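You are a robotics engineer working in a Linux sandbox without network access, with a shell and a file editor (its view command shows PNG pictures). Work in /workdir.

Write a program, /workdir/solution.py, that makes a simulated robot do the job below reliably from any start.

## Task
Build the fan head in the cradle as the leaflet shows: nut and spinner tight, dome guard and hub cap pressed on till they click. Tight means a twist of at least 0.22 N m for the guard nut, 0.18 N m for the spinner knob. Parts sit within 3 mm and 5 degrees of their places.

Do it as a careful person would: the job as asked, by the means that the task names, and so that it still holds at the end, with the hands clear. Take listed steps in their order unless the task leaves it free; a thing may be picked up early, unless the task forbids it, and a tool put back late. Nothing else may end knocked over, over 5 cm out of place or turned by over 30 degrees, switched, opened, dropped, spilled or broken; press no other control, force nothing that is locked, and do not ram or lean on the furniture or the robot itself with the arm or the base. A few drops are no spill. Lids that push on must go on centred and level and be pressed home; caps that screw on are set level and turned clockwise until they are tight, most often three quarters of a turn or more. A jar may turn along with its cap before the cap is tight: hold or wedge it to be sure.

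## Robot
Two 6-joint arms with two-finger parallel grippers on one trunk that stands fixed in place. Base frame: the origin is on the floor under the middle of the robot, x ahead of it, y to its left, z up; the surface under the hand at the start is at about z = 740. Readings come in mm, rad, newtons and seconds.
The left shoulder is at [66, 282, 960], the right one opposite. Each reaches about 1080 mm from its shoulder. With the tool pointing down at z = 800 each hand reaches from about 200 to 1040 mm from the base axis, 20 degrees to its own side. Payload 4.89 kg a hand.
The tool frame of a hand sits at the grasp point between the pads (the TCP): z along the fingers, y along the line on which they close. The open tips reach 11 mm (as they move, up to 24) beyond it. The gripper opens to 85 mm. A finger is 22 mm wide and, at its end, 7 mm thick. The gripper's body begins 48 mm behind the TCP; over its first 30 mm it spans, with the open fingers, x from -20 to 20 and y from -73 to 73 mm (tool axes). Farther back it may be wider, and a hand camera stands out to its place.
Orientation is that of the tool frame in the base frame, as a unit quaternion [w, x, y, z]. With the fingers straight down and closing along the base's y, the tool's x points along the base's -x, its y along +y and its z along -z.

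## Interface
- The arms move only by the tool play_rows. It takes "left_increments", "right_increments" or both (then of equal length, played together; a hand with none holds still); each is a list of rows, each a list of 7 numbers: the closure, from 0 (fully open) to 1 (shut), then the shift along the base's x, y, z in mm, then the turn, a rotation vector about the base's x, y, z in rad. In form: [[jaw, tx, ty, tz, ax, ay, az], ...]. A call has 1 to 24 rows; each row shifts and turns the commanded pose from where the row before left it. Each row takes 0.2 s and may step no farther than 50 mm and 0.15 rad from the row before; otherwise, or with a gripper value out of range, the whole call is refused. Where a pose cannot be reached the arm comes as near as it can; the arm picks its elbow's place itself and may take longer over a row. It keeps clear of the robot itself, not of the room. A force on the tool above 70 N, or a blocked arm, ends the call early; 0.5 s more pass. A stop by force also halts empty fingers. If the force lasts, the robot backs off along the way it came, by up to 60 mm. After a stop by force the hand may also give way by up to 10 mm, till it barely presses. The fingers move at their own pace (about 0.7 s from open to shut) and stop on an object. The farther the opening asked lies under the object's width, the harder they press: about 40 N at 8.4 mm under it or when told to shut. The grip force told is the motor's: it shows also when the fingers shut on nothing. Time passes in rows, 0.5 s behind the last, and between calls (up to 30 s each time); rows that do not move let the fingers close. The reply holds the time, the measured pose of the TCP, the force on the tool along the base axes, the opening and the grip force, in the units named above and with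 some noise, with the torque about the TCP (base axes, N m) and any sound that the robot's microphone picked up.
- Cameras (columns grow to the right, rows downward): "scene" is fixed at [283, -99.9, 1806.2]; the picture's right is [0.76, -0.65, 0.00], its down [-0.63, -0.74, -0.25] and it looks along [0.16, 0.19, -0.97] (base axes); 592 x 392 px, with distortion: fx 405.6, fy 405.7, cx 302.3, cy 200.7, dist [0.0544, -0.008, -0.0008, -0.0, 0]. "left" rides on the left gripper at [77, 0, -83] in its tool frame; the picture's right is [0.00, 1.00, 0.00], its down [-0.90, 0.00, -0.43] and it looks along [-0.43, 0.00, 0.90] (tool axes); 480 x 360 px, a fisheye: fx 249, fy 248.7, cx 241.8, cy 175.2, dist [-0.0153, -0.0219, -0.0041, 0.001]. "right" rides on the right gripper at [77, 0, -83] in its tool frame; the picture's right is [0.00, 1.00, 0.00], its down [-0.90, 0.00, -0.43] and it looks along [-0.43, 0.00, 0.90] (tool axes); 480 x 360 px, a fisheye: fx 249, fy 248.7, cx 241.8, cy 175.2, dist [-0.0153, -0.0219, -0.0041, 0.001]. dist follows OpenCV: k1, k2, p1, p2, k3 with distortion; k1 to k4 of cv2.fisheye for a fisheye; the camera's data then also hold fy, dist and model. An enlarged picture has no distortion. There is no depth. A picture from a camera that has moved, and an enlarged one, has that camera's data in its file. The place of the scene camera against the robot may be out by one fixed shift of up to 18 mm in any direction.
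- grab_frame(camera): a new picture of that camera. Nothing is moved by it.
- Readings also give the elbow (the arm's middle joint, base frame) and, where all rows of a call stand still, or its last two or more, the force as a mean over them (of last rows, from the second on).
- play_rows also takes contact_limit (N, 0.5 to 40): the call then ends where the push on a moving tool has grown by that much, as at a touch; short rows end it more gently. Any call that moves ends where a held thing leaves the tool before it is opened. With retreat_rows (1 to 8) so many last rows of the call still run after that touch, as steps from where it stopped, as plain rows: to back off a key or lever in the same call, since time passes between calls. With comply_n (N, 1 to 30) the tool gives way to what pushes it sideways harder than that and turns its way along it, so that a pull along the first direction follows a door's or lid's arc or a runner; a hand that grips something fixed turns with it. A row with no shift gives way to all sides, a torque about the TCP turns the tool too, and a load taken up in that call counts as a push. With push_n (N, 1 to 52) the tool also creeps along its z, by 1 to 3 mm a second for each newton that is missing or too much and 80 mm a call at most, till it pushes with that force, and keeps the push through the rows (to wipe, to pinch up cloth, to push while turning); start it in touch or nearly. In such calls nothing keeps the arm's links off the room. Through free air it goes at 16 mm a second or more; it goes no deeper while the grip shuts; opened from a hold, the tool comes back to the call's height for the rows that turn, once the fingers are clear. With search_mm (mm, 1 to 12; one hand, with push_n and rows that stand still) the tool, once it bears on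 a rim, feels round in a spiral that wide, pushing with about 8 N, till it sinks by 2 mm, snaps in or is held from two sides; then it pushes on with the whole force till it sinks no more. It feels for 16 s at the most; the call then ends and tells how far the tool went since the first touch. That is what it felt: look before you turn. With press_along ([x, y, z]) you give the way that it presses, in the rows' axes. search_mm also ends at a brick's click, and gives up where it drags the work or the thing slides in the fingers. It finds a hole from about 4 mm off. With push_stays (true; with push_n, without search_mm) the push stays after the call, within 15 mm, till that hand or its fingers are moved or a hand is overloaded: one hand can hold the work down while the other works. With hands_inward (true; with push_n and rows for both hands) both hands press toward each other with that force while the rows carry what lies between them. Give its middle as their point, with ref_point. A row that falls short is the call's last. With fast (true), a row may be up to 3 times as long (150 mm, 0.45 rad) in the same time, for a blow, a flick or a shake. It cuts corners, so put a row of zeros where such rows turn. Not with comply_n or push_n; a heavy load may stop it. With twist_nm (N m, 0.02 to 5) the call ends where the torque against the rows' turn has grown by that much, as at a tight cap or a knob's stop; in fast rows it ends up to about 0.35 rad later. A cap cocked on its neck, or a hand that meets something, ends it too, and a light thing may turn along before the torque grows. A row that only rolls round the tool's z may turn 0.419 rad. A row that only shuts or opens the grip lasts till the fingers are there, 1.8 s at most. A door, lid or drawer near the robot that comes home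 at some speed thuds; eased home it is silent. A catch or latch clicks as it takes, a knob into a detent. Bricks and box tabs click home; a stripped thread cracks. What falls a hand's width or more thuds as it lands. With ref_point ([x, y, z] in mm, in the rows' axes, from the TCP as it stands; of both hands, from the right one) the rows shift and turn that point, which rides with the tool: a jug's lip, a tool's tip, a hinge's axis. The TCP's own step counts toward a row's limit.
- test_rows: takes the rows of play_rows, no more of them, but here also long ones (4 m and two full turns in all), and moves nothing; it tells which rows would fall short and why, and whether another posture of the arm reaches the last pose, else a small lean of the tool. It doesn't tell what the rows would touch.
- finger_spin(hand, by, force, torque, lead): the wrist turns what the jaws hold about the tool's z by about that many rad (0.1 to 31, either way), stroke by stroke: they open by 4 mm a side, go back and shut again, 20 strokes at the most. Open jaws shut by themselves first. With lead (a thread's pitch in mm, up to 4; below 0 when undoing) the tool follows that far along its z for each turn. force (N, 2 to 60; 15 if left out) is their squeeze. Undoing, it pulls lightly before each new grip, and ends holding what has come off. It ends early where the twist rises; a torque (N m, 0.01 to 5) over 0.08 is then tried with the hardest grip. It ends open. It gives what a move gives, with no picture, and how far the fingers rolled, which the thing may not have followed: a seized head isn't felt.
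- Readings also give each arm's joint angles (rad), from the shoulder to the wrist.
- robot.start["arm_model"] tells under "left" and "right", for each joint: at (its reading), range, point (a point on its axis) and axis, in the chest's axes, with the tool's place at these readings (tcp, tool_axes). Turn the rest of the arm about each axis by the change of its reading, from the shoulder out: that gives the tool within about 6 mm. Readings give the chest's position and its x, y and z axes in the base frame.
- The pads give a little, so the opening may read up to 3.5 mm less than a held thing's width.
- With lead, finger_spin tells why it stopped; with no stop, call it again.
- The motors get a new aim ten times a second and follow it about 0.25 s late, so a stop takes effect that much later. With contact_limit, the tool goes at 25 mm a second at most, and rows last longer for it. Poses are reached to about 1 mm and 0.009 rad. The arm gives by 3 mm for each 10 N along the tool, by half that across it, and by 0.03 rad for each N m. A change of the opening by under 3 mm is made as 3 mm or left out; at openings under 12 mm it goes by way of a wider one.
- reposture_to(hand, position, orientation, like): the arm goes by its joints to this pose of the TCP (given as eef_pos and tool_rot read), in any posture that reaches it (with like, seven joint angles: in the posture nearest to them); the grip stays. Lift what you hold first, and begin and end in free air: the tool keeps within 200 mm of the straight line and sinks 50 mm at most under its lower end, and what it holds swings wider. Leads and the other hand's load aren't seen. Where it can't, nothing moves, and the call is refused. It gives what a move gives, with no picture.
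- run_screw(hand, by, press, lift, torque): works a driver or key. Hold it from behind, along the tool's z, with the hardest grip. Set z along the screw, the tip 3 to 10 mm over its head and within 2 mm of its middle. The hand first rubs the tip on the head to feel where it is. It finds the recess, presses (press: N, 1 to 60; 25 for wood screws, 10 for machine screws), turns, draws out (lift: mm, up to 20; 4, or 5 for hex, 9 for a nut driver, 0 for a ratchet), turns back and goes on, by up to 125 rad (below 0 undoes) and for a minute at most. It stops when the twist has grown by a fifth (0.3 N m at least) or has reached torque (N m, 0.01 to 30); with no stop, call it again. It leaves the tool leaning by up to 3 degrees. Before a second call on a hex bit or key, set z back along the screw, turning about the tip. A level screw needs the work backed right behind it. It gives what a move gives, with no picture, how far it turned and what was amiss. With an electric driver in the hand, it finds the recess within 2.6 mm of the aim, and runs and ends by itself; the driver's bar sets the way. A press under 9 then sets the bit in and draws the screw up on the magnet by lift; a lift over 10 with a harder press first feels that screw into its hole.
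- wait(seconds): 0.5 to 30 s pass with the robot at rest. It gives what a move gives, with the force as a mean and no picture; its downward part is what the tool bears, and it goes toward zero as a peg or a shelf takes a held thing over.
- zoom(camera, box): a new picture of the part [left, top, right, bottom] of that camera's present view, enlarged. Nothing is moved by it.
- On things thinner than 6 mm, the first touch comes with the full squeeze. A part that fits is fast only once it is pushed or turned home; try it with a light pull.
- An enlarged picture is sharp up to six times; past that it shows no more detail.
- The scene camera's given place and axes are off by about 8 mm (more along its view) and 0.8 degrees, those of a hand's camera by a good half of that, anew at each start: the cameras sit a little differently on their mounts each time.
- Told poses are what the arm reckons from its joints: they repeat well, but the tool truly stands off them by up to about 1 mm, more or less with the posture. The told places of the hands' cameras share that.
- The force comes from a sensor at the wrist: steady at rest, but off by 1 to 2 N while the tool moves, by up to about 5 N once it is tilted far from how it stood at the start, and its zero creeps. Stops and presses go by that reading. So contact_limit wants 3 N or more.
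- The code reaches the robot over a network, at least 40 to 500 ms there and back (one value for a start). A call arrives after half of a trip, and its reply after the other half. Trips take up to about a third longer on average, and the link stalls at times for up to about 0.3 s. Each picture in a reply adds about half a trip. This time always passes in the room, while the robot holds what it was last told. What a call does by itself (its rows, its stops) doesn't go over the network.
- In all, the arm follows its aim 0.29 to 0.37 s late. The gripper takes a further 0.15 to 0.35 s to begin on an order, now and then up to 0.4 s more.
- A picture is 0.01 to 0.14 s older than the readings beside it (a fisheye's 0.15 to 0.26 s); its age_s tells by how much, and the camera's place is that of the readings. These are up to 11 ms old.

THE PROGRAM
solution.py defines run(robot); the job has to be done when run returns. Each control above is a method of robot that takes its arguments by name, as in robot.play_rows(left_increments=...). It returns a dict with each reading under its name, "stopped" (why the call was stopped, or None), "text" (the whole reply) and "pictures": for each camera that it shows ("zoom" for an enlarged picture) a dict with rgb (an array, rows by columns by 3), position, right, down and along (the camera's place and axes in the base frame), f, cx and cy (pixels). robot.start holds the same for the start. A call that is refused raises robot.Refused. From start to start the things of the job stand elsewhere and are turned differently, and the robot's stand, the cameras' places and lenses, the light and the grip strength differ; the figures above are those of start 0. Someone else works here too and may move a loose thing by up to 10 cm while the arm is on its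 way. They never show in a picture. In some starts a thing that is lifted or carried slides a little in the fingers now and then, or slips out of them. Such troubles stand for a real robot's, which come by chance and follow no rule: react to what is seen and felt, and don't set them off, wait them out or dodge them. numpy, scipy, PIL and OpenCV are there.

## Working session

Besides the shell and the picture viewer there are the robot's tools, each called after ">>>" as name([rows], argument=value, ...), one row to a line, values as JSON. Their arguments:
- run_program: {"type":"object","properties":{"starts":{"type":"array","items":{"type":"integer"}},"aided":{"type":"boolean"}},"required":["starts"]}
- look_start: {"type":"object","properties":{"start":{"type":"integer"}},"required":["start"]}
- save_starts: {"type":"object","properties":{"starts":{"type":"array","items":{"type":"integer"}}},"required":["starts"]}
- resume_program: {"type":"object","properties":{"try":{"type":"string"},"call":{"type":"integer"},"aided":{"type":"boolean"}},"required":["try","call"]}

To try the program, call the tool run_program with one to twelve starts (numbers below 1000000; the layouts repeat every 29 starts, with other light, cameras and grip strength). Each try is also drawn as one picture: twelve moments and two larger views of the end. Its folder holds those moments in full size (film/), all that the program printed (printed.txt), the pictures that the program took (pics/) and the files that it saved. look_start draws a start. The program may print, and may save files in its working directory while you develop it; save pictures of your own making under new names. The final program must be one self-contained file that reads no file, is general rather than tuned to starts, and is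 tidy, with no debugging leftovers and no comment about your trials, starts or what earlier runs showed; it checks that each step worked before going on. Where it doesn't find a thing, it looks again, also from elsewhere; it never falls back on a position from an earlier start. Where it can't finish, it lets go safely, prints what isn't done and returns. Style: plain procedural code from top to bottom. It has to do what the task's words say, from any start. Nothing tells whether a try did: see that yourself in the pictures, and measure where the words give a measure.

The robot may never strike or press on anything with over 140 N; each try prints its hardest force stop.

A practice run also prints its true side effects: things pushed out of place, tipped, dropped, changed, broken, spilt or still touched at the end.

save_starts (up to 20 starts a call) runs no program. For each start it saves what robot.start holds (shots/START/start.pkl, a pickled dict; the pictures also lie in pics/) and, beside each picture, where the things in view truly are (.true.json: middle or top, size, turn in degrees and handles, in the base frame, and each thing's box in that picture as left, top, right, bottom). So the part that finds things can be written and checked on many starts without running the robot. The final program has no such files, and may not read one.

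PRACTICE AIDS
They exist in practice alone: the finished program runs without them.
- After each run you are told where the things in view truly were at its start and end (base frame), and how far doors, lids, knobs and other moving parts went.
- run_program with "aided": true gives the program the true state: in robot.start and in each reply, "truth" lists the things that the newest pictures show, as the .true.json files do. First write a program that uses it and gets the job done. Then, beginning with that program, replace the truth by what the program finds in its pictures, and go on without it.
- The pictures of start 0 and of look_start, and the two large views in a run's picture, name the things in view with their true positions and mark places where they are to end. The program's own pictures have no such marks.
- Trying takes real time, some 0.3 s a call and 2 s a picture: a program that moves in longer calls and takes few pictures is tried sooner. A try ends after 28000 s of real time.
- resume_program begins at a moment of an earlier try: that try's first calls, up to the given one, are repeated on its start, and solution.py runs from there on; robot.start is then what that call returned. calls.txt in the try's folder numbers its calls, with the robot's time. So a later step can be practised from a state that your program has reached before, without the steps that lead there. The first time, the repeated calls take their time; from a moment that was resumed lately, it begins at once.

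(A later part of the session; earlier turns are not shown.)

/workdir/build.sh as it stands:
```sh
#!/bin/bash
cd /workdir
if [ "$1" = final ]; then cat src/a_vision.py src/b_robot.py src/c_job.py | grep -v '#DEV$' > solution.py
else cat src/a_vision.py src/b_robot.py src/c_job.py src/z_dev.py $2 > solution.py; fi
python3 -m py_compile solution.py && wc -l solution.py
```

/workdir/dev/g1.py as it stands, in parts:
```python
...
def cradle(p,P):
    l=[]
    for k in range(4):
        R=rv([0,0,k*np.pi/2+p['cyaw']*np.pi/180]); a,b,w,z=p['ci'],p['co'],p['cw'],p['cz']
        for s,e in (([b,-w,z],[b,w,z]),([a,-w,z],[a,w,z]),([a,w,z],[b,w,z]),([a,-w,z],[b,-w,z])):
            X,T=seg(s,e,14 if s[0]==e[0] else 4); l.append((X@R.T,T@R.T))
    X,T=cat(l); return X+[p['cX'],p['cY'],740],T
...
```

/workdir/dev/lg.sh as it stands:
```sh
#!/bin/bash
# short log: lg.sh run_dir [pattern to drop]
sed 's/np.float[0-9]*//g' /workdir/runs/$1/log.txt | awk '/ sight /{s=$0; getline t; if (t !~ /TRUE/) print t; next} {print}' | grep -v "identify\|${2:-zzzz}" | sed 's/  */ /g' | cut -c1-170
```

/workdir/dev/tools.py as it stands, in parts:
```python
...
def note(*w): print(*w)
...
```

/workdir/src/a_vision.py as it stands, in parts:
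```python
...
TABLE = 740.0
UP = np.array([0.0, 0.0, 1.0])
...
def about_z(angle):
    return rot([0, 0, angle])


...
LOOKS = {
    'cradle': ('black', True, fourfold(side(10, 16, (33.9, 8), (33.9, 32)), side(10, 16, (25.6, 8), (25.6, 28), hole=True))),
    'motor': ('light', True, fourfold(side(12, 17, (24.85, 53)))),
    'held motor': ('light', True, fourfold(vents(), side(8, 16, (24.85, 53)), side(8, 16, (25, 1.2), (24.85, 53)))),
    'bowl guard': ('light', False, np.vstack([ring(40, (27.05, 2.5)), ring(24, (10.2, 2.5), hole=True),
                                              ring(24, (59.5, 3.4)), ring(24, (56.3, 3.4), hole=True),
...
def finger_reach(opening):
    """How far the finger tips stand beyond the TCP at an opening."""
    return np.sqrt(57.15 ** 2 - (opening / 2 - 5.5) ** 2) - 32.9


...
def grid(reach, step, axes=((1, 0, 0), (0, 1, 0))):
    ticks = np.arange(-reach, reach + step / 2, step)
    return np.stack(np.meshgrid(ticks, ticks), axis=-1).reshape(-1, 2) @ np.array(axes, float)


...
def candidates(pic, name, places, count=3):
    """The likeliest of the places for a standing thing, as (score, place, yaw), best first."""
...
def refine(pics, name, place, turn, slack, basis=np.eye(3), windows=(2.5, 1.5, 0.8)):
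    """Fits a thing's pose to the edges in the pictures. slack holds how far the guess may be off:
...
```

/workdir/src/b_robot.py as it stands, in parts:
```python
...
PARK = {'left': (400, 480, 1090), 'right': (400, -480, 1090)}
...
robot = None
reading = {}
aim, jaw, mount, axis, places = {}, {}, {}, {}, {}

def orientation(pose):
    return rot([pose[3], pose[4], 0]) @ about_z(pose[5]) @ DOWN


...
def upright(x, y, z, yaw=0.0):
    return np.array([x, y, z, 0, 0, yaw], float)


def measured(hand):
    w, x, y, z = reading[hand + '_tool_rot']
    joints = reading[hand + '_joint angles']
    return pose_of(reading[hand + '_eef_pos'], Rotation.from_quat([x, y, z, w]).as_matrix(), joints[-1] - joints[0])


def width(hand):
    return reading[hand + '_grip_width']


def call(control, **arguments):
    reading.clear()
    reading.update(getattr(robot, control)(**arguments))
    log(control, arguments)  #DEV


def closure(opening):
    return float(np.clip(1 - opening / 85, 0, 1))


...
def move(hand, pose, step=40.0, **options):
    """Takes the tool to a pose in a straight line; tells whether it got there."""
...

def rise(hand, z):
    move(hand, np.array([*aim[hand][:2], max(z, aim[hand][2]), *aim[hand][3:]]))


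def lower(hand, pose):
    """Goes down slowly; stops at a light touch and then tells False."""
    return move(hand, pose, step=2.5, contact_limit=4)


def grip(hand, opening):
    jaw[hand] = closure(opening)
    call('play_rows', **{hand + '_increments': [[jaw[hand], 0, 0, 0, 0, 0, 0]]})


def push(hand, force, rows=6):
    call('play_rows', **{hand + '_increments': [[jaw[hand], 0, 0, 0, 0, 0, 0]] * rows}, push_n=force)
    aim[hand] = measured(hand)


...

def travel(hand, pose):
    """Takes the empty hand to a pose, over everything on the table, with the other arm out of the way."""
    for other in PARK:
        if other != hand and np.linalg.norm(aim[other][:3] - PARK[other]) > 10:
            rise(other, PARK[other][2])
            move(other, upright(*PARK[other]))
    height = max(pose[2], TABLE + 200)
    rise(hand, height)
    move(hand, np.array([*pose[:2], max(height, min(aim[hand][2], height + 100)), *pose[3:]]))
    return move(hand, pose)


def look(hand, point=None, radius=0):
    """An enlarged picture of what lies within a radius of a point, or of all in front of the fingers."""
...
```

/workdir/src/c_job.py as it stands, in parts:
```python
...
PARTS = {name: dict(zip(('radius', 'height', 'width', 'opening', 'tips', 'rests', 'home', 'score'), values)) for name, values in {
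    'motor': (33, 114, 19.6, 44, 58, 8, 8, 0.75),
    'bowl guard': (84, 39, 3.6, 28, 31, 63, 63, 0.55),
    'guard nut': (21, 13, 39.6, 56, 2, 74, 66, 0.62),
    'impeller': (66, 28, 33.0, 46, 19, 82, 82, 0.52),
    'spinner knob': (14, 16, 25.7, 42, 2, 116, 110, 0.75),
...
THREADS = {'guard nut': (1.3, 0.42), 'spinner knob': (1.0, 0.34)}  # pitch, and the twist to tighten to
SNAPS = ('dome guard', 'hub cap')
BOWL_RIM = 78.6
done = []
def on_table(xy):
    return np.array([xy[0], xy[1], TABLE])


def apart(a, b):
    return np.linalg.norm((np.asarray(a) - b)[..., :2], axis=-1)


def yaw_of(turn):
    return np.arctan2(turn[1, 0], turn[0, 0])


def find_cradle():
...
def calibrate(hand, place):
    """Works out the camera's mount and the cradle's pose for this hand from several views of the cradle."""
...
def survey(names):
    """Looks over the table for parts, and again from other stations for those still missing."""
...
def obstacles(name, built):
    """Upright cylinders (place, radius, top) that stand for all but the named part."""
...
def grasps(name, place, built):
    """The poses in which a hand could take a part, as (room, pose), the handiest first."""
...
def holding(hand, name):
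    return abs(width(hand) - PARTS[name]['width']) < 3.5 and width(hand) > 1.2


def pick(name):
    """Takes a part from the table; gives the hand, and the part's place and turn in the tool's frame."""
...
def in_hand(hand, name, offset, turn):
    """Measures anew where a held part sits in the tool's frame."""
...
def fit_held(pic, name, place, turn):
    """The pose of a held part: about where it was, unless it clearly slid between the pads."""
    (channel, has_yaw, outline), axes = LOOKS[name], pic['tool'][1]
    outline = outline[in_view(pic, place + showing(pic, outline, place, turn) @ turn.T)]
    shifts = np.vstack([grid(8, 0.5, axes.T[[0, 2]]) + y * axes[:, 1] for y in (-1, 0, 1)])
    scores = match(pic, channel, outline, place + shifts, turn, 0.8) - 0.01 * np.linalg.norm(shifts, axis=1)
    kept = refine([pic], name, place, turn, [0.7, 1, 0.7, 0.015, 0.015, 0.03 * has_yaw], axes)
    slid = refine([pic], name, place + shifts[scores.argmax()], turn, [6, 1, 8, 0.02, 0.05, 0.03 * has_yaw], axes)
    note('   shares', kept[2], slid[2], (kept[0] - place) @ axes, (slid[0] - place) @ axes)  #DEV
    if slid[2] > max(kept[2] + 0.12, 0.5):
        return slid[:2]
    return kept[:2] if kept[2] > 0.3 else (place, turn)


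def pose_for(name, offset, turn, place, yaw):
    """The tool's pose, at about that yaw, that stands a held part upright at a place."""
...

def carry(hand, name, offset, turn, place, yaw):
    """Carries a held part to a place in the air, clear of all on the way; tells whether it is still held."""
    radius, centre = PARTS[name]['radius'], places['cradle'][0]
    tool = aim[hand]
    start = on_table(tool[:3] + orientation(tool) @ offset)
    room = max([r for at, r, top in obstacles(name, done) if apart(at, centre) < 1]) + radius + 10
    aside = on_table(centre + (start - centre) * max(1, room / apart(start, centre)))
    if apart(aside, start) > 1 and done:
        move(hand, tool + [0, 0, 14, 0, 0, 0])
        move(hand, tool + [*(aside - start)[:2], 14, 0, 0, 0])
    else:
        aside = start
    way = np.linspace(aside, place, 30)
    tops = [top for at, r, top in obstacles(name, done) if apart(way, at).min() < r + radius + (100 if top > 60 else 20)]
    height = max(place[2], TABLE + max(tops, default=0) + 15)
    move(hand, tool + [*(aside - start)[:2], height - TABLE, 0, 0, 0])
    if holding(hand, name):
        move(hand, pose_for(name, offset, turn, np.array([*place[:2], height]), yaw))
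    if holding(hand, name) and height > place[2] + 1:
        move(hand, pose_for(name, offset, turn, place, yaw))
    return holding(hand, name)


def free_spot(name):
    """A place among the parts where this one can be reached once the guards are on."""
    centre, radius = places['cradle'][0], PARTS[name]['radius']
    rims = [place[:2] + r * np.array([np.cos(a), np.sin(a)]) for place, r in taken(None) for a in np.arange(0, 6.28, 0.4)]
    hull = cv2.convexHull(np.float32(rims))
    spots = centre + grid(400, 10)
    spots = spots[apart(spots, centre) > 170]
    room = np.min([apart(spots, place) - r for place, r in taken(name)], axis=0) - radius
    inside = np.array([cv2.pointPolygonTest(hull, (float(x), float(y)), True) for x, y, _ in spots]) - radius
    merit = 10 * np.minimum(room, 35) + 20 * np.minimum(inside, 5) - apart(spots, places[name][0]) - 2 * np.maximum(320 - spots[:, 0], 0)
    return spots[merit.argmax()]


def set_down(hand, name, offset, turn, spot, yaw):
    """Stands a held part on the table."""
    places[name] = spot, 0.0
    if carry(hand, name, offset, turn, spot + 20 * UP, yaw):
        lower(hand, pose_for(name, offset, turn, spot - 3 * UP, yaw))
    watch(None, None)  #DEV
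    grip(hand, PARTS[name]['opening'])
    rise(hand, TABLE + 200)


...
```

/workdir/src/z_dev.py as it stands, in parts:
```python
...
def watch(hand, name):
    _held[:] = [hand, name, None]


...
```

```bash
cd /workdir && python3 - <<'E'
p='src/b_robot.py'; s=open(p).read()
s=s.replace("""reading = {}
""","""reading, sounds = {}, []
""")
s=s.replace("""    reading.update(getattr(robot, control)(**arguments))
""","""    reading.update(getattr(robot, control)(**arguments))
    sounds.append(reading.get('heard') or '')
""")
s=s.replace('''def rise(hand, z):
    move(hand, np.array([*aim[hand][:2], max(z, aim[hand][2]), *aim[hand][3:]]))


def lower(hand, pose):
    """Goes down slowly; stops at a light touch and then tells False."""
    return move(hand, pose, step=2.5, contact_limit=4)
''','''def rise(hand, z):
    """Goes straight up, also past the stop that comes when the fingers leave a thing."""
    pose = np.array([*aim[hand][:2], z, *aim[hand][3:]])
    for _ in range(2):
        if aim[hand][2] < z - 3:
            move(hand, pose)


def lower(hand, pose, step=2.5):
    """Goes down slowly; stops at a light touch and then tells False."""
    return move(hand, pose, step, contact_limit=4)
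''')
s=s.replace('''def push(hand, force, rows=6):
    call('play_rows', **{hand + '_increments': [[jaw[hand], 0, 0, 0, 0, 0, 0]] * rows}, push_n=force)
''','''def push(hand, force, **options):
    call('play_rows', **{hand + '_increments': [[jaw[hand], 0, 0, 0, 0, 0, 0]] * 8}, push_n=force, **options)
''')
s=s.replace('''        if other != hand and np.linalg.norm(aim[other][:3] - PARK[other]) > 10:
            rise(other, PARK[other][2])
            move(other, upright(*PARK[other]))
''','''        if other != hand:
            park(other)
''')
s=s.replace('''def travel(hand, pose):''','''def park(hand):
    if np.linalg.norm(aim[hand][:3] - PARK[hand]) > 10:
        rise(hand, PARK[hand][2])
        move(hand, upright(*PARK[hand]))


def travel(hand, pose):''')
open(p,'w').write(s)

p='src/c_job.py'; s=open(p).read()
s=s.replace("max(kept[2] + 0.12, 0.5)","max(kept[2] + 0.12, 0.45)")
a=s.index("def carry("); b=s.index("def free_spot(")
s=s[:a]+'''def held_at(hand, offset):
    tool = measured(hand)
    return tool[:3] + orientation(tool) @ offset


def still_held(hand, name, offset):
    """Tells whether a part is still in the fingers; if not, notes the place under the hand as where to look for it."""
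    if not holding(hand, name):
        note('SLIPPED', name, held_at(hand, offset))  #DEV
        watch(None, None)  #DEV
        places[name] = on_table(held_at(hand, offset)), 0.0
    return holding(hand, name)


def carry(hand, name, offset, turn, place, yaw):
    """Carries a held part to a place in the air, clear of all on the way; tells whether it is still held."""
    radius, centre, things = PARTS[name]['radius'], places['cradle'][0], obstacles(name, done)
    tool, start = aim[hand], held_at(hand, offset)
    room = max(r for at, r, top in things if apart(at, centre) < 1) + radius + 10
    aside = np.zeros(2)
    if done and start[2] < TABLE + 5 and apart(start, centre) < room:
        aside = (start - centre)[:2] * (room / apart(start, centre) - 1)
    way = np.linspace(start[:2] + aside, place[:2], 30)
    tops = [top for at, r, top in things if apart(way, at[:2]).min() < r + radius + (100 if top > 60 else 20)]
    height = max(place[2], start[2], TABLE + max(tops, default=0) + 15)
    poses = [tool + [0, 0, 14, 0, 0, 0], tool + [*aside, 14, 0, 0, 0]] if aside.any() else []
    poses += [tool + [*aside, height - start[2], 0, 0, 0], pose_for(name, offset, turn, np.array([*place[:2], height]), yaw)]
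    if height > place[2] + 1:
        poses.append(pose_for(name, offset, turn, place, yaw))
    for pose in poses:
        move(hand, pose)
        if not still_held(hand, name, offset):
            return False
    return True


'''+s[b:]
a=s.index("def set_down(")
s=s[:a]+'''def set_down(hand, name, offset, turn, spot):
    """Stands a held part on the table."""
    yaw = grasps(name, spot, done)[0][1][5]
    if carry(hand, name, offset, turn, spot + 20 * UP, yaw):
        lower(hand, pose_for(name, offset, turn, spot - 7 * UP, yaw), 1.5)
        places[name] = on_table(held_at(hand, offset)), yaw_of(orientation(measured(hand)) @ turn)
    watch(None, None)  #DEV
    grip(hand, PARTS[name]['opening'])
    rise(hand, TABLE + 200)


def make_room():
    """Moves aside the parts that no hand could reach once the guards overhang the cradle."""
    names = list(PARTS)
    for name in names[2:]:
        for _ in range(3):
            if max(room for room, pose in grasps(name, places[name][0], names[:names.index(name)]) if abs(pose[5]) < 2) >= 12:
                break
            spot = free_spot(name)
            note('moving', name, 'from', places[name][0], 'to', spot)  #DEV
            hand, offset, turn = pick(name)
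            set_down(hand, name, offset, turn, spot)


# ---------------------------------------------------------------- building

def seat(hand, name, offset, turn):
    """Lowers a held part onto the fan head till it rests where it should, trying round the axis
    if it catches. Tells whether it rests there."""
    rests = PARTS[name]['rests']
    top = max([32] + [PARTS[other]['home'] + PARTS[other]['height'] for other in done])
    hops = [(0, 0)] * 2 + [r * np.array([np.cos(a), np.sin(a)]) for r, n in ((1.3, 5), (2.8, 8)) for a in np.arange(n) * 2 * np.pi / n]
    for k, hop in enumerate(hops):
        target = axis[hand] + [*hop, 0]
        if k % 5 < 2:
            offset, turn = in_hand(hand, name, offset, turn)
        move(hand, pose_for(name, offset, turn, target + (top + 7) * UP, 0.0))
        lower(hand, pose_for(name, offset, turn, target + (rests - 3) * UP, 0.0), 1.3)
        for _ in range(3):
            if name != 'bowl guard' and holding(hand, name) and rests + 1.5 < held_at(hand, offset)[2] - TABLE < top - 0.5:
                note('seat push from', held_at(hand, offset) - axis[hand])  #DEV
                push(hand, 12, comply_n=2)
        if not still_held(hand, name, offset):
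            return False
        foot = held_at(hand, offset)[2] - TABLE
        note('seat', name, hop, 'foot', round(foot, 1), 'of', rests, 'at', held_at(hand, offset) - axis[hand], 'F', reading[hand + '_ft_force'])  #DEV
        if foot < rests + 2.5:
            return True
        move(hand, aim[hand] + [0, 0, top + 14 - foot, 0, 0, 0], step=10)
    return False


def tighten(hand, name):
    """Screws a part down till the twist is reached."""
    part, (pitch, twist) = PARTS[name], THREADS[name]
    for _ in range(6):
        move(hand, upright(*axis[hand][:2], TABLE + part['home'] + 5 + finger_reach(part['width'])))
        call('finger_spin', hand=hand, by=5 * np.pi, force=15, torque=twist, lead=pitch)
        aim[hand], jaw[hand] = measured(hand), closure(width(hand))
        note('spin', reading['text'][reading['text'].find('fingers rolled'):].replace('\\n', '; '), aim[hand])  #DEV
        if 'torque asked for' in reading['text']:
            return True
    return False


def press(hand, name):
    """Presses a part with the finger tips on its top till it has clicked."""
    top = TABLE + PARTS[name]['rests'] + SNAPS[name] + finger_reach(18)
    rise(hand, top + 14)
    grip(hand, 18)
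    move(hand, upright(*axis[hand][:2], top + 8))
    lower(hand, upright(*axis[hand][:2], top - 4), 1.0)
    for force in (20, 32, 44, 52):
        push(hand, force)
        note('press', force, reading.get('heard'), aim[hand], reading[hand + '_ft_force'])  #DEV
        if 'snap' in ''.join(sounds):
            return True
    return False


def inspect(hand, name):
    """Checks in a picture, if need be from several sides, that a part sits level and home on the axis."""
    part, place = PARTS[name], axis[hand] + PARTS[name]['home'] * UP
    height = TABLE + 45 + max(PARTS[other]['home'] + PARTS[other]['height'] for other in done + [name])
    rise(hand, height)
    grip(hand, 85)
    for heading in (0, 0.9, -0.9):
        move(hand, upright(*axis[hand][:2], height, heading))
        pic = look(hand, place + min(part['height'], 50) / 2 * UP, part['radius'] + 20)
        yaw = candidates(pic, name, place + grid(2, 2), 1)[0][2]
        seen, turn, share, _ = refine([pic], name, place, about_z(yaw), [1, 1, 3, 0.03, 0.03, 0.05 * LOOKS[name][1]])
        note('inspect', name, seen - place, np.degrees(turn[:2, 2]), share)  #DEV
        if share > 0.45 and apart(seen, place) < 2.5 and abs(seen - place)[2] < 2.8 and np.hypot(*turn[:2, 2]) < 0.07:
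            return True
    return False


def install(name):
    """Puts a part on the fan head and makes it fast. One that slips or catches is taken anew from the table."""
    part = PARTS[name]
    top = max([32] + [PARTS[other]['home'] + PARTS[other]['height'] for other in done])
    for _ in range(4):
        hand, offset, turn = pick(name)
        spot = on_table(held_at(hand, offset))
        sounds.clear()
        if carry(hand, name, offset, turn, axis[hand] + (top + 20) * UP, 0.0) and seat(hand, name, offset, turn):
            break
        if holding(hand, name):
            set_down(hand, name, offset, turn, spot)
    else:
        raise RuntimeError(f'the {name} would not go on')
    watch(None, None)  #DEV
    grip(hand, part['width'] + 12)
    if name in THREADS and not tighten(hand, name):
        raise RuntimeError(f'the {name} did not get tight')
    if name in SNAPS and not press(hand, name):
        raise RuntimeError(f'the {name} did not click')
    if not inspect(hand, name):
        raise RuntimeError(f'the {name} is not seen in its place')
    done.append(name)


def let_go(hand):
    """Opens a hand that is shut on something, after lowering it till that stands."""
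    if jaw[hand] == 1:
        aim[hand] = measured(hand)
        if width(hand) > 1.2:
            lower(hand, np.array([*aim[hand][:2], TABLE + 20, *aim[hand][3:]]))
        grip(hand, width(hand) + 15)


def run(the_robot):
    global robot
    robot = the_robot
    reading.update(robot.start)
    for hand in PARK:
        aim[hand], jaw[hand], mount[hand] = measured(hand), 0.0, np.zeros(6)
    try:
        place = find_cradle()
        for hand in ('left', 'right'):
            calibrate(hand, place)
        survey(list(PARTS))
        make_room()
        for name in PARTS:
            install(name)
    except (RuntimeError, robot.Refused) as trouble:
        print(f'Stopped: {trouble}. Not done: ' + ', '.join(name for name in PARTS if name not in done))
        note('STOPPED', trouble)  #DEV
    for hand in PARK:
        let_go(hand)
        park(hand)
'''
s=s.replace("SNAPS = ('dome guard', 'hub cap')","SNAPS = {'dome guard': 51, 'hub cap': 12}  # the height of the face that is pressed")
open(p,'w').write(s)
E
./build.sh
```

```text
912 solution.py
```

>>> run_program(starts=[1,2,4,5,9,10,11,12,13,14,15,16], aided=true)

```text
start 1: the program ran to its end; ended at 819 s after 283 calls; force stops 0; side effects: none; picture: runs/029_start1/film.png
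truly, at the start (base frame, mm): fan motor middle [627.0, -21.0, 797.0], turned -133.0 degrees; bowl guard middle [475.0, 206.0, 759.0], turned -89.0 degrees; fan impeller middle [367.0, -209.0, 754.0], turned 134.0 degrees; guard nut middle [439.0, -73.0, 746.0], turned 105.0 degrees; spinner knob middle [425.0, 83.0, 748.0], turned 99.0 degrees; dome guard middle [610.0, -271.0, 769.0], turned -93.0 degrees; hub cap middle [520.0, -105.0, 746.0], turned 70.0 degrees; leaflet middle [858.0, -57.0, 873.0], turned -85.0 degrees
truly, at the end (base frame, mm): fan motor middle [540.0, -30.0, 805.0], turned -89.0 degrees; bowl guard middle [540.0, -29.0, 822.0], turned -89.0 degrees; fan impeller middle [541.0, -29.0, 836.0], turned 134.0 degrees; guard nut middle [540.0, -30.0, 812.0], turned 86.0 degrees; spinner knob middle [540.0, -30.0, 858.0], turned 80.0 degrees; dome guard middle [540.0, -29.0, 862.0], turned -93.0 degrees; hub cap middle [540.0, -29.0, 890.0], turned -9.0 degrees; red plug middle [425.0, 459.0, 747.0], turned -90.0 degrees; yellow plug middle [370.0, 459.0, 747.0], turned -90.0 degrees; green plug middle [480.0, 471.0, 747.0], turned -90.0 degrees; blue plug middle [535.0, 471.0, 747.0], turned -90.0 degrees

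start 2: the program ran to its end; ended at 1003 s after 336 calls; force stops 0; side effects: none; picture: runs/029_start2/film.png
truly, at the start (base frame, mm): fan motor middle [391.0, 339.0, 797.0], turned 44.0 degrees; bowl guard middle [609.0, 319.0, 759.0], turned -82.0 degrees; fan impeller middle [386.0, -53.0, 754.0], turned 83.0 degrees; guard nut middle [405.0, 221.0, 746.0], turned -173.0 degrees; spinner knob middle [455.0, 118.0, 748.0], turned -75.0 degrees; dome guard middle [575.0, -108.0, 769.0], turned -78.0 degrees; hub cap middle [430.0, -166.0, 746.0], turned -168.0 degrees; blue plug middle [535.0, 571.0, 747.0], turned -90.0 degrees; green plug middle [480.0, 571.0, 747.0], turned -90.0 degrees; red plug middle [425.0, 559.0, 747.0], turned -90.0 degrees; leaflet middle [865.0, 29.0, 873.0], turned -88.0 degrees; yellow plug middle [370.0, 559.0, 747.0], turned -90.0 degrees
truly, at the end (base frame, mm): fan motor middle [540.0, 70.0, 805.0], turned 1.0 degrees; bowl guard middle [540.0, 70.0, 822.0], turned -81.0 degrees; fan impeller middle [540.0, 70.0, 836.0], turned 83.0 degrees; guard nut middle [540.0, 70.0, 812.0], turned 170.0 degrees; spinner knob middle [540.0, 70.0, 858.0], turned -55.0 degrees; dome guard middle [546.0, -12.0, 825.0], turned -71.0 degrees; hub cap middle [430.0, -166.0, 746.0], turned -168.0 degrees; red plug middle [425.0, 559.0, 747.0], turned -90.0 degrees; yellow plug middle [370.0, 559.0, 747.0], turned -90.0 degrees; green plug middle [480.0, 571.0, 747.0], turned -90.0 degrees; blue plug middle [535.0, 571.0, 747.0], turned -90.0 degrees
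Stopped: not found: dome guard. Not done: dome guard, hub cap

start 4: the program ran to its end; ended at 286 s after 180 calls; force stops 0; side effects: none; picture: runs/029_start4/film.png
truly, at the start (base frame, mm): fan motor middle [269.0, 282.0, 797.0], turned -101.0 degrees; bowl guard middle [467.0, 223.0, 759.0], turned -17.0 degrees; fan impeller middle [287.0, 6.0, 754.0], turned -81.0 degrees; guard nut middle [356.0, 397.0, 746.0], turned 43.0 degrees; spinner knob middle [547.0, 76.0, 748.0], turned 139.0 degrees; dome guard middle [531.0, -133.0, 769.0], turned -90.0 degrees; hub cap middle [411.0, -3.0, 746.0], turned -18.0 degrees; leaflet middle [770.0, 77.0, 873.0], turned -91.0 degrees; blue plug middle [435.0, 571.0, 747.0], turned -90.0 degrees; green plug middle [380.0, 571.0, 747.0], turned -90.0 degrees; red plug middle [325.0, 559.0, 747.0], turned -90.0 degrees; yellow plug middle [270.0, 559.0, 747.0], turned -90.0 degrees
truly, at the end (base frame, mm): fan motor middle [274.0, 278.0, 797.0], turned -102.0 degrees; bowl guard middle [467.0, 223.0, 759.0], turned -17.0 degrees; fan impeller middle [287.0, 6.0, 754.0], turned -81.0 degrees; guard nut middle [356.0, 397.0, 746.0], turned 43.0 degrees; spinner knob middle [402.0, -100.0, 748.0], turned 140.0 degrees; dome guard middle [531.0, -133.0, 769.0], turned -90.0 degrees; hub cap middle [323.0, 209.0, 746.0], turned -88.0 degrees; green plug middle [380.0, 571.0, 747.0], turned -90.0 degrees; blue plug middle [435.0, 571.0, 747.0], turned -90.0 degrees; red plug middle [325.0, 559.0, 747.0], turned -90.0 degrees; yellow plug middle [270.0, 559.0, 747.0], turned -90.0 degrees
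Stopped: the motor could not be picked up. Not done: motor, bowl guard, guard nut, impeller, spinner knob, dome guard, hub cap

start 5: the program ran to its end; ended at 893 s after 277 calls; force stops 0; side effects: none; picture: runs/029_start5/film.png
truly, at the start (base frame, mm): fan motor middle [333.0, 160.0, 797.0], turned 147.0 degrees; bowl guard middle [374.0, 429.0, 759.0], turned -155.0 degrees; fan impeller middle [291.0, 38.0, 754.0], turned -88.0 degrees; guard nut middle [438.0, 265.0, 746.0], turned 55.0 degrees; spinner knob middle [548.0, 197.0, 748.0], turned -157.0 degrees; dome guard middle [462.0, -75.0, 769.0], turned -91.0 degrees; hub cap middle [283.0, -126.0, 746.0], turned 141.0 degrees; leaflet middle [710.0, 265.0, 873.0], turned -91.0 degrees; blue plug middle [435.0, 671.0, 747.0], turned -90.0 degrees; green plug middle [380.0, 671.0, 747.0], turned -90.0 degrees; red plug middle [325.0, 659.0, 747.0], turned -90.0 degrees
truly, at the end (base frame, mm): fan motor middle [440.0, 170.0, 805.0], turned -178.0 degrees; bowl guard middle [440.0, 171.0, 822.0], turned -153.0 degrees; fan impeller middle [440.0, 171.0, 836.0], turned -86.0 degrees; guard nut middle [440.0, 170.0, 812.0], turned 134.0 degrees; spinner knob middle [440.0, 170.0, 858.0], turned -180.0 degrees; dome guard middle [440.0, 171.0, 862.0], turned -91.0 degrees; hub cap middle [440.0, 171.0, 890.0], turned 141.0 degrees; green plug middle [380.0, 671.0, 747.0], turned -90.0 degrees; red plug middle [325.0, 659.0, 747.0], turned -90.0 degrees; blue plug middle [435.0, 671.0, 747.0], turned -90.0 degrees; yellow plug middle [270.0, 659.0, 747.0], turned -90.0 degrees

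start 9: the program ran to its end; ended at 827 s after 275 calls; force stops 0; side effects: none; picture: runs/029_start9/film.png
truly, at the start (base frame, mm): fan motor middle [435.0, 303.0, 797.0], turned -147.0 degrees; bowl guard middle [636.0, 318.0, 759.0], turned -83.0 degrees; fan impeller middle [433.0, 139.0, 754.0], turned 132.0 degrees; guard nut middle [481.0, 386.0, 746.0], turned 66.0 degrees; spinner knob middle [647.0, 60.0, 748.0], turned 90.0 degrees; dome guard middle [572.0, -122.0, 769.0], turned 24.0 degrees; hub cap middle [406.0, -75.0, 746.0], turned -162.0 degrees; blue plug middle [585.0, 621.0, 747.0], turned -90.0 degrees; green plug middle [530.0, 621.0, 747.0], turned -90.0 degrees; red plug middle [475.0, 609.0, 747.0], turned -90.0 degrees; yellow plug middle [420.0, 609.0, 747.0], turned -90.0 degrees; leaflet middle [884.0, 59.0, 873.0], turned -94.0 degrees
truly, at the end (base frame, mm): fan motor middle [590.0, 120.0, 805.0], turned -178.0 degrees; bowl guard middle [590.0, 120.0, 822.0], turned 155.0 degrees; fan impeller middle [590.0, 120.0, 836.0], turned 140.0 degrees; guard nut middle [590.0, 120.0, 812.0], turned 48.0 degrees; spinner knob middle [590.0, 120.0, 858.0], turned 129.0 degrees; dome guard middle [590.0, 120.0, 862.0], turned 24.0 degrees; hub cap middle [590.0, 120.0, 890.0], turned -162.0 degrees; yellow plug middle [420.0, 609.0, 747.0], turned -90.0 degrees; red plug middle [475.0, 609.0, 747.0], turned -90.0 degrees; green plug middle [530.0, 621.0, 747.0], turned -90.0 degrees; blue plug middle [585.0, 621.0, 747.0], turned -90.0 degrees

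start 10: the program ran to its end; ended at 828 s after 245 calls; force stops 0; side effects: none; picture: runs/029_start10/film.png
truly, at the start (base frame, mm): fan motor middle [386.0, 264.0, 797.0], turned -117.0 degrees; bowl guard middle [577.0, 291.0, 759.0], turned 51.0 degrees; fan impeller middle [388.0, -49.0, 754.0], turned 83.0 degrees; guard nut middle [432.0, 126.0, 746.0], turned 80.0 degrees; spinner knob middle [355.0, -247.0, 748.0], turned 180.0 degrees; dome guard middle [595.0, -121.0, 769.0], turned 64.0 degrees; hub cap middle [356.0, -187.0, 746.0], turned -85.0 degrees; leaflet middle [845.0, 84.0, 873.0], turned -85.0 degrees
truly, at the end (base frame, mm): fan motor middle [540.0, 20.0, 805.0], turned -88.0 degrees; bowl guard middle [540.0, 20.0, 822.0], turned 51.0 degrees; fan impeller middle [541.0, 20.0, 836.0], turned 82.0 degrees; guard nut middle [540.0, 20.0, 812.0], turned 71.0 degrees; spinner knob middle [540.0, 20.0, 858.0], turned 117.0 degrees; dome guard middle [540.0, 20.0, 862.0], turned 94.0 degrees; hub cap middle [540.0, 20.0, 890.0], turned -84.0 degrees; red plug middle [425.0, 509.0, 747.0], turned -90.0 degrees; yellow plug middle [370.0, 509.0, 747.0], turned -90.0 degrees; green plug middle [480.0, 521.0, 747.0], turned -90.0 degrees; blue plug middle [535.0, 521.0, 747.0], turned -90.0 degrees

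start 11: the program ran to its end; ended at 940 s after 335 calls; force stops 0; side effects: none; picture: runs/029_start11/film.png
truly, at the start (base frame, mm): fan motor middle [369.0, 167.0, 797.0], turned -156.0 degrees; bowl guard middle [567.0, 248.0, 759.0], turned 125.0 degrees; fan impeller middle [416.0, -40.0, 754.0], turned -86.0 degrees; guard nut middle [449.0, 82.0, 746.0], turned 32.0 degrees; spinner knob middle [643.0, 34.0, 748.0], turned 151.0 degrees; dome guard middle [598.0, -130.0, 769.0], turned -84.0 degrees; hub cap middle [450.0, -175.0, 746.0], turned 29.0 degrees; leaflet middle [822.0, 86.0, 873.0], turned -85.0 degrees
truly, at the end (base frame, mm): fan motor middle [540.0, 70.0, 805.0], turned -179.0 degrees; bowl guard middle [540.0, 70.0, 822.0], turned 126.0 degrees; fan impeller middle [540.0, 70.0, 836.0], turned -25.0 degrees; guard nut middle [540.0, 70.0, 812.0], turned 83.0 degrees; spinner knob middle [540.0, 70.0, 858.0], turned -152.0 degrees; dome guard middle [540.0, 70.0, 862.0], turned -84.0 degrees; hub cap middle [540.0, 70.0, 890.0], turned 29.0 degrees; red plug middle [425.0, 559.0, 747.0], turned -90.0 degrees; yellow plug middle [370.0, 559.0, 747.0], turned -90.0 degrees; green plug middle [480.0, 571.0, 747.0], turned -90.0 degrees; blue plug middle [535.0, 571.0, 747.0], turned -90.0 degrees

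start 12: the program ran to its end; ended at 771 s after 243 calls; force stops 0; side effects: none; picture: runs/029_start12/film.png
truly, at the start (base frame, mm): fan motor middle [426.0, 235.0, 797.0], turned -162.0 degrees; bowl guard middle [552.0, 384.0, 759.0], turned -2.0 degrees; fan impeller middle [316.0, -46.0, 754.0], turned -162.0 degrees; guard nut middle [325.0, 174.0, 746.0], turned 10.0 degrees; spinner knob middle [393.0, 370.0, 748.0], turned 69.0 degrees; dome guard middle [542.0, -75.0, 769.0], turned -100.0 degrees; hub cap middle [315.0, -169.0, 746.0], turned -163.0 degrees; leaflet middle [801.0, 90.0, 873.0], turned -95.0 degrees; blue plug middle [485.0, 621.0, 747.0], turned -90.0 degrees; green plug middle [430.0, 621.0, 747.0], turned -90.0 degrees; red plug middle [375.0, 609.0, 747.0], turned -90.0 degrees; yellow plug middle [320.0, 609.0, 747.0], turned -90.0 degrees
truly, at the end (base frame, mm): fan motor middle [490.0, 120.0, 805.0], turned -179.0 degrees; bowl guard middle [490.0, 120.0, 822.0], turned -3.0 degrees; fan impeller middle [491.0, 120.0, 836.0], turned -163.0 degrees; guard nut middle [490.0, 120.0, 812.0], turned -8.0 degrees; spinner knob middle [490.0, 120.0, 858.0], turned 45.0 degrees; dome guard middle [490.0, 120.0, 862.0], turned -100.0 degrees; hub cap middle [490.0, 120.0, 890.0], turned -163.0 degrees; red plug middle [375.0, 609.0, 747.0], turned -90.0 degrees; green plug middle [430.0, 621.0, 747.0], turned -90.0 degrees; yellow plug middle [320.0, 609.0, 747.0], turned -90.0 degrees; blue plug middle [485.0, 621.0, 747.0], turned -90.0 degrees

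start 13: the program crashed; ended at 100 s after 51 calls; force stops 0; side effects: none; picture: runs/029_start13/film.png
truly, at the start (base frame, mm): fan motor middle [426.0, 252.0, 797.0], turned 91.0 degrees; bowl guard middle [358.0, 502.0, 759.0], turned 176.0 degrees; fan impeller middle [318.0, 116.0, 754.0], turned 80.0 degrees; guard nut middle [546.0, 307.0, 746.0], turned 161.0 degrees; spinner knob middle [304.0, 247.0, 748.0], turned -15.0 degrees; dome guard middle [503.0, -6.0, 769.0], turned -92.0 degrees; hub cap middle [364.0, -129.0, 746.0], turned -28.0 degrees; leaflet middle [776.0, 121.0, 873.0], turned -79.0 degrees; blue plug middle [485.0, 671.0, 747.0], turned -90.0 degrees; green plug middle [430.0, 671.0, 747.0], turned -90.0 degrees; red plug middle [375.0, 659.0, 747.0], turned -90.0 degrees; yellow plug middle [320.0, 659.0, 747.0], turned -90.0 degrees
truly, at the end (base frame, mm): fan motor middle [426.0, 252.0, 797.0], turned 91.0 degrees; bowl guard middle [358.0, 502.0, 759.0], turned 176.0 degrees; fan impeller middle [318.0, 116.0, 754.0], turned 80.0 degrees; guard nut middle [546.0, 307.0, 746.0], turned 161.0 degrees; spinner knob middle [304.0, 247.0, 748.0], turned -15.0 degrees; dome guard middle [503.0, -6.0, 769.0], turned -92.0 degrees; hub cap middle [364.0, -129.0, 746.0], turned -28.0 degrees; blue plug middle [485.0, 671.0, 747.0], turned -90.0 degrees; green plug middle [430.0, 671.0, 747.0], turned -90.0 degrees; red plug middle [375.0, 659.0, 747.0], turned -90.0 degrees
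truly, parts that move: light switch rocker turns from -7 (shut) to 7 (open) degrees: 7 at the start, 7 to 7 on the way, 7 at the end
Traceback (most recent call last):
  File "solution.py", line 911, in run
    _run(Proxy())
    ~~~~^^^^^^^^^
  File "solution.py", line 830, in run
    survey(list(PARTS))
    ~~~~~~^^^^^^^^^^^^^
  File "solution.py", line 502, in survey
    identify(survey_views('right', right, -yaw) + survey_views('left', left, yaw), names)
                                                  ~~~~~~~~~~~~^^^^^^^^^^^^^^^^^^^
  File "solution.py", line 476, in survey_views
    move(hand, pose) if pics else travel(hand, pose)
    ~~~~^^^^^^^^^^^^
  File "solution.py", line 308, in move
    call('play_rows', **{hand + '_increments': rows[first:first + 24]}, **options)
    ~~~~^^^^^^^^^^^^^^^^^^^^^^^^^^^^^^^^^^^^^^^^^^^^^^^^^^^^^^^^^^^^^^^^^^^^^^^^^^
  File "solution.py", line 288, in call
    log(control, arguments)  #DEV
    ~~~^^^^^^^^^^^^^^^^^^^^
  File "solution.py", line 865, in log
    state = np.array([*t['centre'], t['tilt']], float)
                                    ~^^^^^^^^
KeyError: 'tilt'

start 14: the program ran to its end; ended at 885 s after 301 calls; force stops 0; side effects: none; picture: runs/029_start14/film.png
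truly, at the start (base frame, mm): fan motor middle [312.0, 225.0, 797.0], turned -26.0 degrees; bowl guard middle [533.0, 344.0, 759.0], turned 13.0 degrees; fan impeller middle [314.0, -109.0, 754.0], turned 138.0 degrees; guard nut middle [540.0, 164.0, 746.0], turned 94.0 degrees; spinner knob middle [391.0, 32.0, 748.0], turned 173.0 degrees; dome guard middle [572.0, -138.0, 769.0], turned -84.0 degrees; hub cap middle [311.0, -256.0, 746.0], turned -105.0 degrees; leaflet middle [800.0, 140.0, 873.0], turned -87.0 degrees; blue plug middle [485.0, 571.0, 747.0], turned -90.0 degrees
truly, at the end (base frame, mm): fan motor middle [490.0, 70.0, 805.0], turned 1.0 degrees; bowl guard middle [490.0, 70.0, 822.0], turned -133.0 degrees; fan impeller middle [490.0, 71.0, 836.0], turned 138.0 degrees; guard nut middle [490.0, 70.0, 812.0], turned 37.0 degrees; spinner knob middle [490.0, 70.0, 858.0], turned -170.0 degrees; dome guard middle [490.0, 70.0, 862.0], turned -84.0 degrees; hub cap middle [490.0, 70.0, 890.0], turned -105.0 degrees; red plug middle [375.0, 559.0, 747.0], turned -90.0 degrees; green plug middle [430.0, 571.0, 747.0], turned -90.0 degrees; yellow plug middle [320.0, 559.0, 747.0], turned -90.0 degrees; blue plug middle [485.0, 571.0, 747.0], turned -90.0 degrees

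start 15: the program ran to its end; ended at 297 s after 196 calls; force stops 0; side effects: none; picture: runs/029_start15/film.png
truly, at the start (base frame, mm): fan motor middle [277.0, 218.0, 797.0], turned 167.0 degrees; bowl guard middle [482.0, 282.0, 759.0], turned 107.0 degrees; fan impeller middle [306.0, -22.0, 754.0], turned -4.0 degrees; guard nut middle [269.0, 384.0, 746.0], turned -137.0 degrees; spinner knob middle [529.0, 105.0, 748.0], turned 73.0 degrees; dome guard middle [510.0, -63.0, 769.0], turned -87.0 degrees; hub cap middle [295.0, -147.0, 746.0], turned -105.0 degrees; leaflet middle [730.0, 204.0, 873.0], turned -85.0 degrees; blue plug middle [435.0, 621.0, 747.0], turned -90.0 degrees; green plug middle [380.0, 621.0, 747.0], turned -90.0 degrees; red plug middle [325.0, 609.0, 747.0], turned -90.0 degrees; yellow plug middle [270.0, 609.0, 747.0], turned -90.0 degrees
truly, at the end (base frame, mm): fan motor middle [440.0, 120.0, 805.0], turned 180.0 degrees; bowl guard middle [440.0, 121.0, 822.0], turned 108.0 degrees; fan impeller middle [306.0, -22.0, 754.0], turned -4.0 degrees; guard nut middle [269.0, 384.0, 746.0], turned -137.0 degrees; spinner knob middle [352.0, 270.0, 748.0], turned 62.0 degrees; dome guard middle [510.0, -63.0, 769.0], turned -87.0 degrees; hub cap middle [295.0, -147.0, 746.0], turned -105.0 degrees; green plug middle [380.0, 621.0, 747.0], turned -90.0 degrees; blue plug middle [435.0, 621.0, 747.0], turned -90.0 degrees; red plug middle [325.0, 609.0, 747.0], turned -90.0 degrees; yellow plug middle [270.0, 609.0, 747.0], turned -90.0 degrees
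Stopped: there is no room for the hand at the guard nut. Not done: guard nut, impeller, spinner knob, dome guard, hub cap

start 16: the program ran to its end; ended at 966 s after 356 calls; force stops 0; side effects: none; picture: runs/029_start16/film.png
truly, at the start (base frame, mm): fan motor middle [709.0, 199.0, 797.0], turned -58.0 degrees; bowl guard middle [704.0, 3.0, 759.0], turned -145.0 degrees; fan impeller middle [447.0, -29.0, 754.0], turned 75.0 degrees; guard nut middle [525.0, 99.0, 746.0], turned 27.0 degrees; spinner knob middle [656.0, 156.0, 748.0], turned 123.0 degrees; dome guard middle [492.0, -265.0, 769.0], turned -140.0 degrees; hub cap middle [653.0, -195.0, 746.0], turned -29.0 degrees; leaflet middle [881.0, -229.0, 873.0], turned -142.0 degrees
truly, at the end (base frame, mm): fan motor middle [608.0, -85.0, 805.0], turned -44.0 degrees; bowl guard middle [608.0, -85.0, 822.0], turned -142.0 degrees; fan impeller middle [608.0, -84.0, 836.0], turned 110.0 degrees; guard nut middle [608.0, -85.0, 812.0], turned 17.0 degrees; spinner knob middle [608.0, -85.0, 858.0], turned 87.0 degrees; dome guard middle [608.0, -85.0, 862.0], turned -140.0 degrees; hub cap middle [608.0, -85.0, 890.0], turned -89.0 degrees
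```

```bash
cd /workdir; grep -H "SLIPPED\|thud\|STOPPED\|seat push\|MOVED [fhsdb]" runs/029_start*/log.txt | grep -v "MOVED spinner knob.* 86[14]\." | sed 's/runs\/029_//; s/log.txt//; s/  */ /g' | cut -c1-150; echo; dev/lg.sh 029_start2 | tail -12;  echo; tail -22 runs/029_start4/log.txt | cut -c1-220; echo; tail -8 runs/029_start15/log.txt | cut -c1-260
```

```text
start1/:[ 244.0] MOVED bowl guard [540. -30. 824. 3.] -> [540. -29. 822. 0.] [803.0, 842.0]
start10/:[ 207.5] MOVED bowl guard [541. 20. 824. 3.] -> [540. 20. 822. 0.] [803.0, 842.0]
start11/:[ 182.3] MOVED spinner knob [441. 210. 748. 0.] -> [445. 278. 748. 0.] [740.0, 756.0]
start11/:[ 185.6] MOVED spinner knob [445. 278. 748. 0.] -> [445. 292. 748. 0.] [740.0, 756.0]
start11/:[ 352.8] MOVED bowl guard [541. 70. 824. 3.] -> [540. 70. 822. 0.] [803.0, 842.0]
start11/:[ 651.0] seat push from [ -0.42 0.1 119.62]
start12/:[ 173.5] MOVED bowl guard [490. 120. 824. 3.] -> [490. 121. 822. 0.] [803.0, 842.0]
start14/:[ 232.7] MOVED bowl guard [533. 344. 759. 0.] -> [458. 406. 759. 0.] [740.0, 779.0]
start14/:[ 287.6] MOVED bowl guard [490. 70. 824. 3.] -> [490. 70. 822. 0.] [803.0, 842.0]
start14/:[ 331.1] seat push from [ 0.36 -0.06 77.63]
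start15/:[ 288.1] STOPPED there is no room for the hand at the guard nut
start16/:[ 250.4] SLIPPED bowl guard [705.67 5.63 883.03]
start16/:[ 551.0] SLIPPED impeller [446.15 -28.9 880. ]
start16/:[ 559.6] MOVED fan impeller [445. -26. 754. 0.] -> [506. -3. 754. 0.] [740.0, 768.0]
start16/:[ 563.1] MOVED fan impeller [506. -3. 754. 0.] -> [520. 3. 754. 0.] [740.0, 768.0]
start16/:[ 603.0] SLIPPED impeller [520. 3.24 754. ]
start2/:[ 122.9] MOVED spinner knob [455. 118. 748. 0.] -> [370. 152. 749. 0.] [740.0, 757.0]
start2/:[ 126.5] MOVED spinner knob [370. 152. 749. 0.] -> [362. 155. 748. 0.] [740.0, 756.0]
start2/:[ 201.2] SLIPPED motor [389.97 337.42 794.4 ]
start2/:[ 272.9] ! play_rows ['heard: thud', 'stopped in row 6 (left hand): the held thing left the tool; the commanded pose is now the measured one']
start2/:[ 272.9] SLIPPED bowl guard [607.08 317.05 882.06]
start2/:[ 274.7] MOVED bowl guard [600. 311. 764. 3.] -> [604. 312. 759. 0.] [740.0, 779.0]
start2/:[ 637.2] ! play_rows ['heard: thud', 'stopped in row 4 (left hand): the held thing left the tool; the commanded pose is now the measured one']
start2/:[ 637.2] SLIPPED spinner knob [483.76 89.18 882.3 ]
start2/:[ 900.2] SLIPPED dome guard [549.17 24.46 886.3 ]
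start2/:[ 997.3] STOPPED not found: dome guard
start4/:[ 150.8] MOVED hub cap [411. -3. 746. 0.] -> [401. -8. 746. 0.] [740.0, 752.0]
start4/:[ 195.6] SLIPPED motor [348.64 182.37 793.8 ]
start4/:[ 282.2] STOPPED the motor could not be picked up
start5/:[ 272.6] MOVED bowl guard [441. 170. 824. 3.] -> [440. 171. 822. 0.] [803.0, 842.0]
start9/:[ 256.8] seat push from [ 0.24 0.39 76.97]
start9/:[ 468.7] SLIPPED impeller [430.33 139.92 875.1 ]

[ 752.9] MOVED spinner knob [540. 70. 864. 0.] -> [540. 70. 861. 0.] [853.0, 870.0]
[ 752.9] spin fingers rolled: 15.708; strokes: 7 [539.5 69.9 876.1 -0.01 -0.01 0. ]
[ 820.9] spin fingers rolled: 15.708; strokes: 7 [539.5 70. 876.8 0. 0. -0. ]
[ 861.8] spin fingers rolled: 6.528; strokes: 5; stopped: the twist at the wrist rose to the torque asked for [539. 70.4 877.8 -0.01 -0. -0.37]
[ 867.4] inspect spinner knob [ 0.05 -0.09 -0.31] [0.19 0.06] 1.0
 TRUE ([540.0, 70.0], [850.0, 866.0], 'tilt', 0, 'yaw', -55.0)
[ 898.5] HELD dome guard [ 0.07 -0. 34.9 0. -77.66] tool [ 575. -109. 949.9 -0. -0. -0.01] w 43.3
[ 900.2] ! play_rows ['stopped in row 4 (right hand): the held thing left the tool; the commanded pose is now the measured one']
[ 900.2] HELD dome guard [ 3.2 -36.3 125.55 55. -71. ] tool [549.2 24.8 950.4 -0. -0. 0. ] w 0.0
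[ 900.2] SLIPPED dome guard [549.17 24.46 886.3 ]
[ 997.3] STOPPED not found: dome guard
[1002.6] END ['motor', 'bowl guard', 'guard nut', 'impeller', 'spinner knob'] 13.23

            TRUE ([274.0, 278.0], [740.0, 854.0], 'tilt', 0, 'yaw', -102.0)
[ 232.1] sight motor [356.88 149.96 740.  ] 34.4 [0.5, 0.44, 0.6]
            TRUE ([274.0, 278.0], [740.0, 854.0], 'tilt', 0, 'yaw', -102.0)
[ 238.5] sight motor [351.02 148.8  740.  ] 36.8 [0.46, 0.46, 0.48]
            TRUE ([274.0, 278.0], [740.0, 854.0], 'tilt', 0, 'yaw', -102.0)
[ 242.9] sight motor [357.58 149.75 740.  ] 33.8 [0.62, 0.58, 0.62]
            TRUE ([274.0, 278.0], [740.0, 854.0], 'tilt', 0, 'yaw', -102.0)
[ 249.3] sight motor [366.74 159.74 740.  ] 35.9 [0.35, 0.52, 0.4]
            TRUE ([274.0, 278.0], [740.0, 854.0], 'tilt', 0, 'yaw', -102.0)
[ 253.9] sight motor [377.11 164.77 740.  ] 35.6 [0.33, 0.5, 0.46]
            TRUE ([274.0, 278.0], [740.0, 854.0], 'tilt', 0, 'yaw', -102.0)
[ 260.3] sight motor [379.64 158.29 740.  ] 38.0 [0.4, 0.42, 0.5]
            TRUE ([274.0, 278.0], [740.0, 854.0], 'tilt', 0, 'yaw', -102.0)
[ 264.7] sight motor [378.65 164.26 740.  ] 34.8 [0.42, 0.56, 0.48]
            TRUE ([274.0, 278.0], [740.0, 854.0], 'tilt', 0, 'yaw', -102.0)
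[ 271.1] sight motor [382.96 154.82 740.  ] 41.4 [0.35, 0.33, 0.4]
            TRUE ([274.0, 278.0], [740.0, 854.0], 'tilt', 0, 'yaw', -102.0)
[ 275.5] sight motor [378.25 164.02 740.  ] 32.9 [0.46, 0.48, 0.44]
            TRUE ([274.0, 278.0], [740.0, 854.0], 'tilt', 0, 'yaw', -102.0)
[ 282.2] identify motor (np.float32(0.9304917), array([273.8, 277.1, 740. ]), np.float64(1.361356816555577)) [np.float32(0.62)]
[ 282.2] STOPPED the motor could not be picked up
[ 286.0] END [] 10.95

[ 288.1] test left hand would fall short: row 1, 2 (row 1: joint 6 at its end (1 is at the shoulder); short by 2.0 mm and 0.052 rad; another posture of the arm reaches the last pose)
[ 288.1] test left hand would fall short: row 2 (row 2: the arm would meet the robot's body; short by 96.0 mm and 0.0 rad; another posture of the arm reaches the last pose)
[ 288.1] test left hand would fall short: row 1, 2 (row 1: joint 6 at its end (1 is at the shoulder); short by 7.0 mm and 0.209 rad; another posture of the arm reaches the last pose)
[ 288.1] test left hand would fall short: row 2 (row 2: the arm would meet the robot's body; short by 96.0 mm and 0.0 rad; another posture of the arm reaches the last pose)
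[ 288.1] test left hand would fall short: row 1, 2 (row 1: joint 6 at its end (1 is at the shoulder); short by 11.0 mm and 0.384 rad; another posture of the arm reaches the last pose)
[ 288.1] test left hand would fall short: row 2 (row 2: the arm would meet the robot's body; short by 96.0 mm and 0.0 rad; another posture of the arm reaches the last pose)
[ 288.1] STOPPED there is no room for the hand at the guard nut
[ 296.9] END ['motor', 'bowl guard'] 10.08
```

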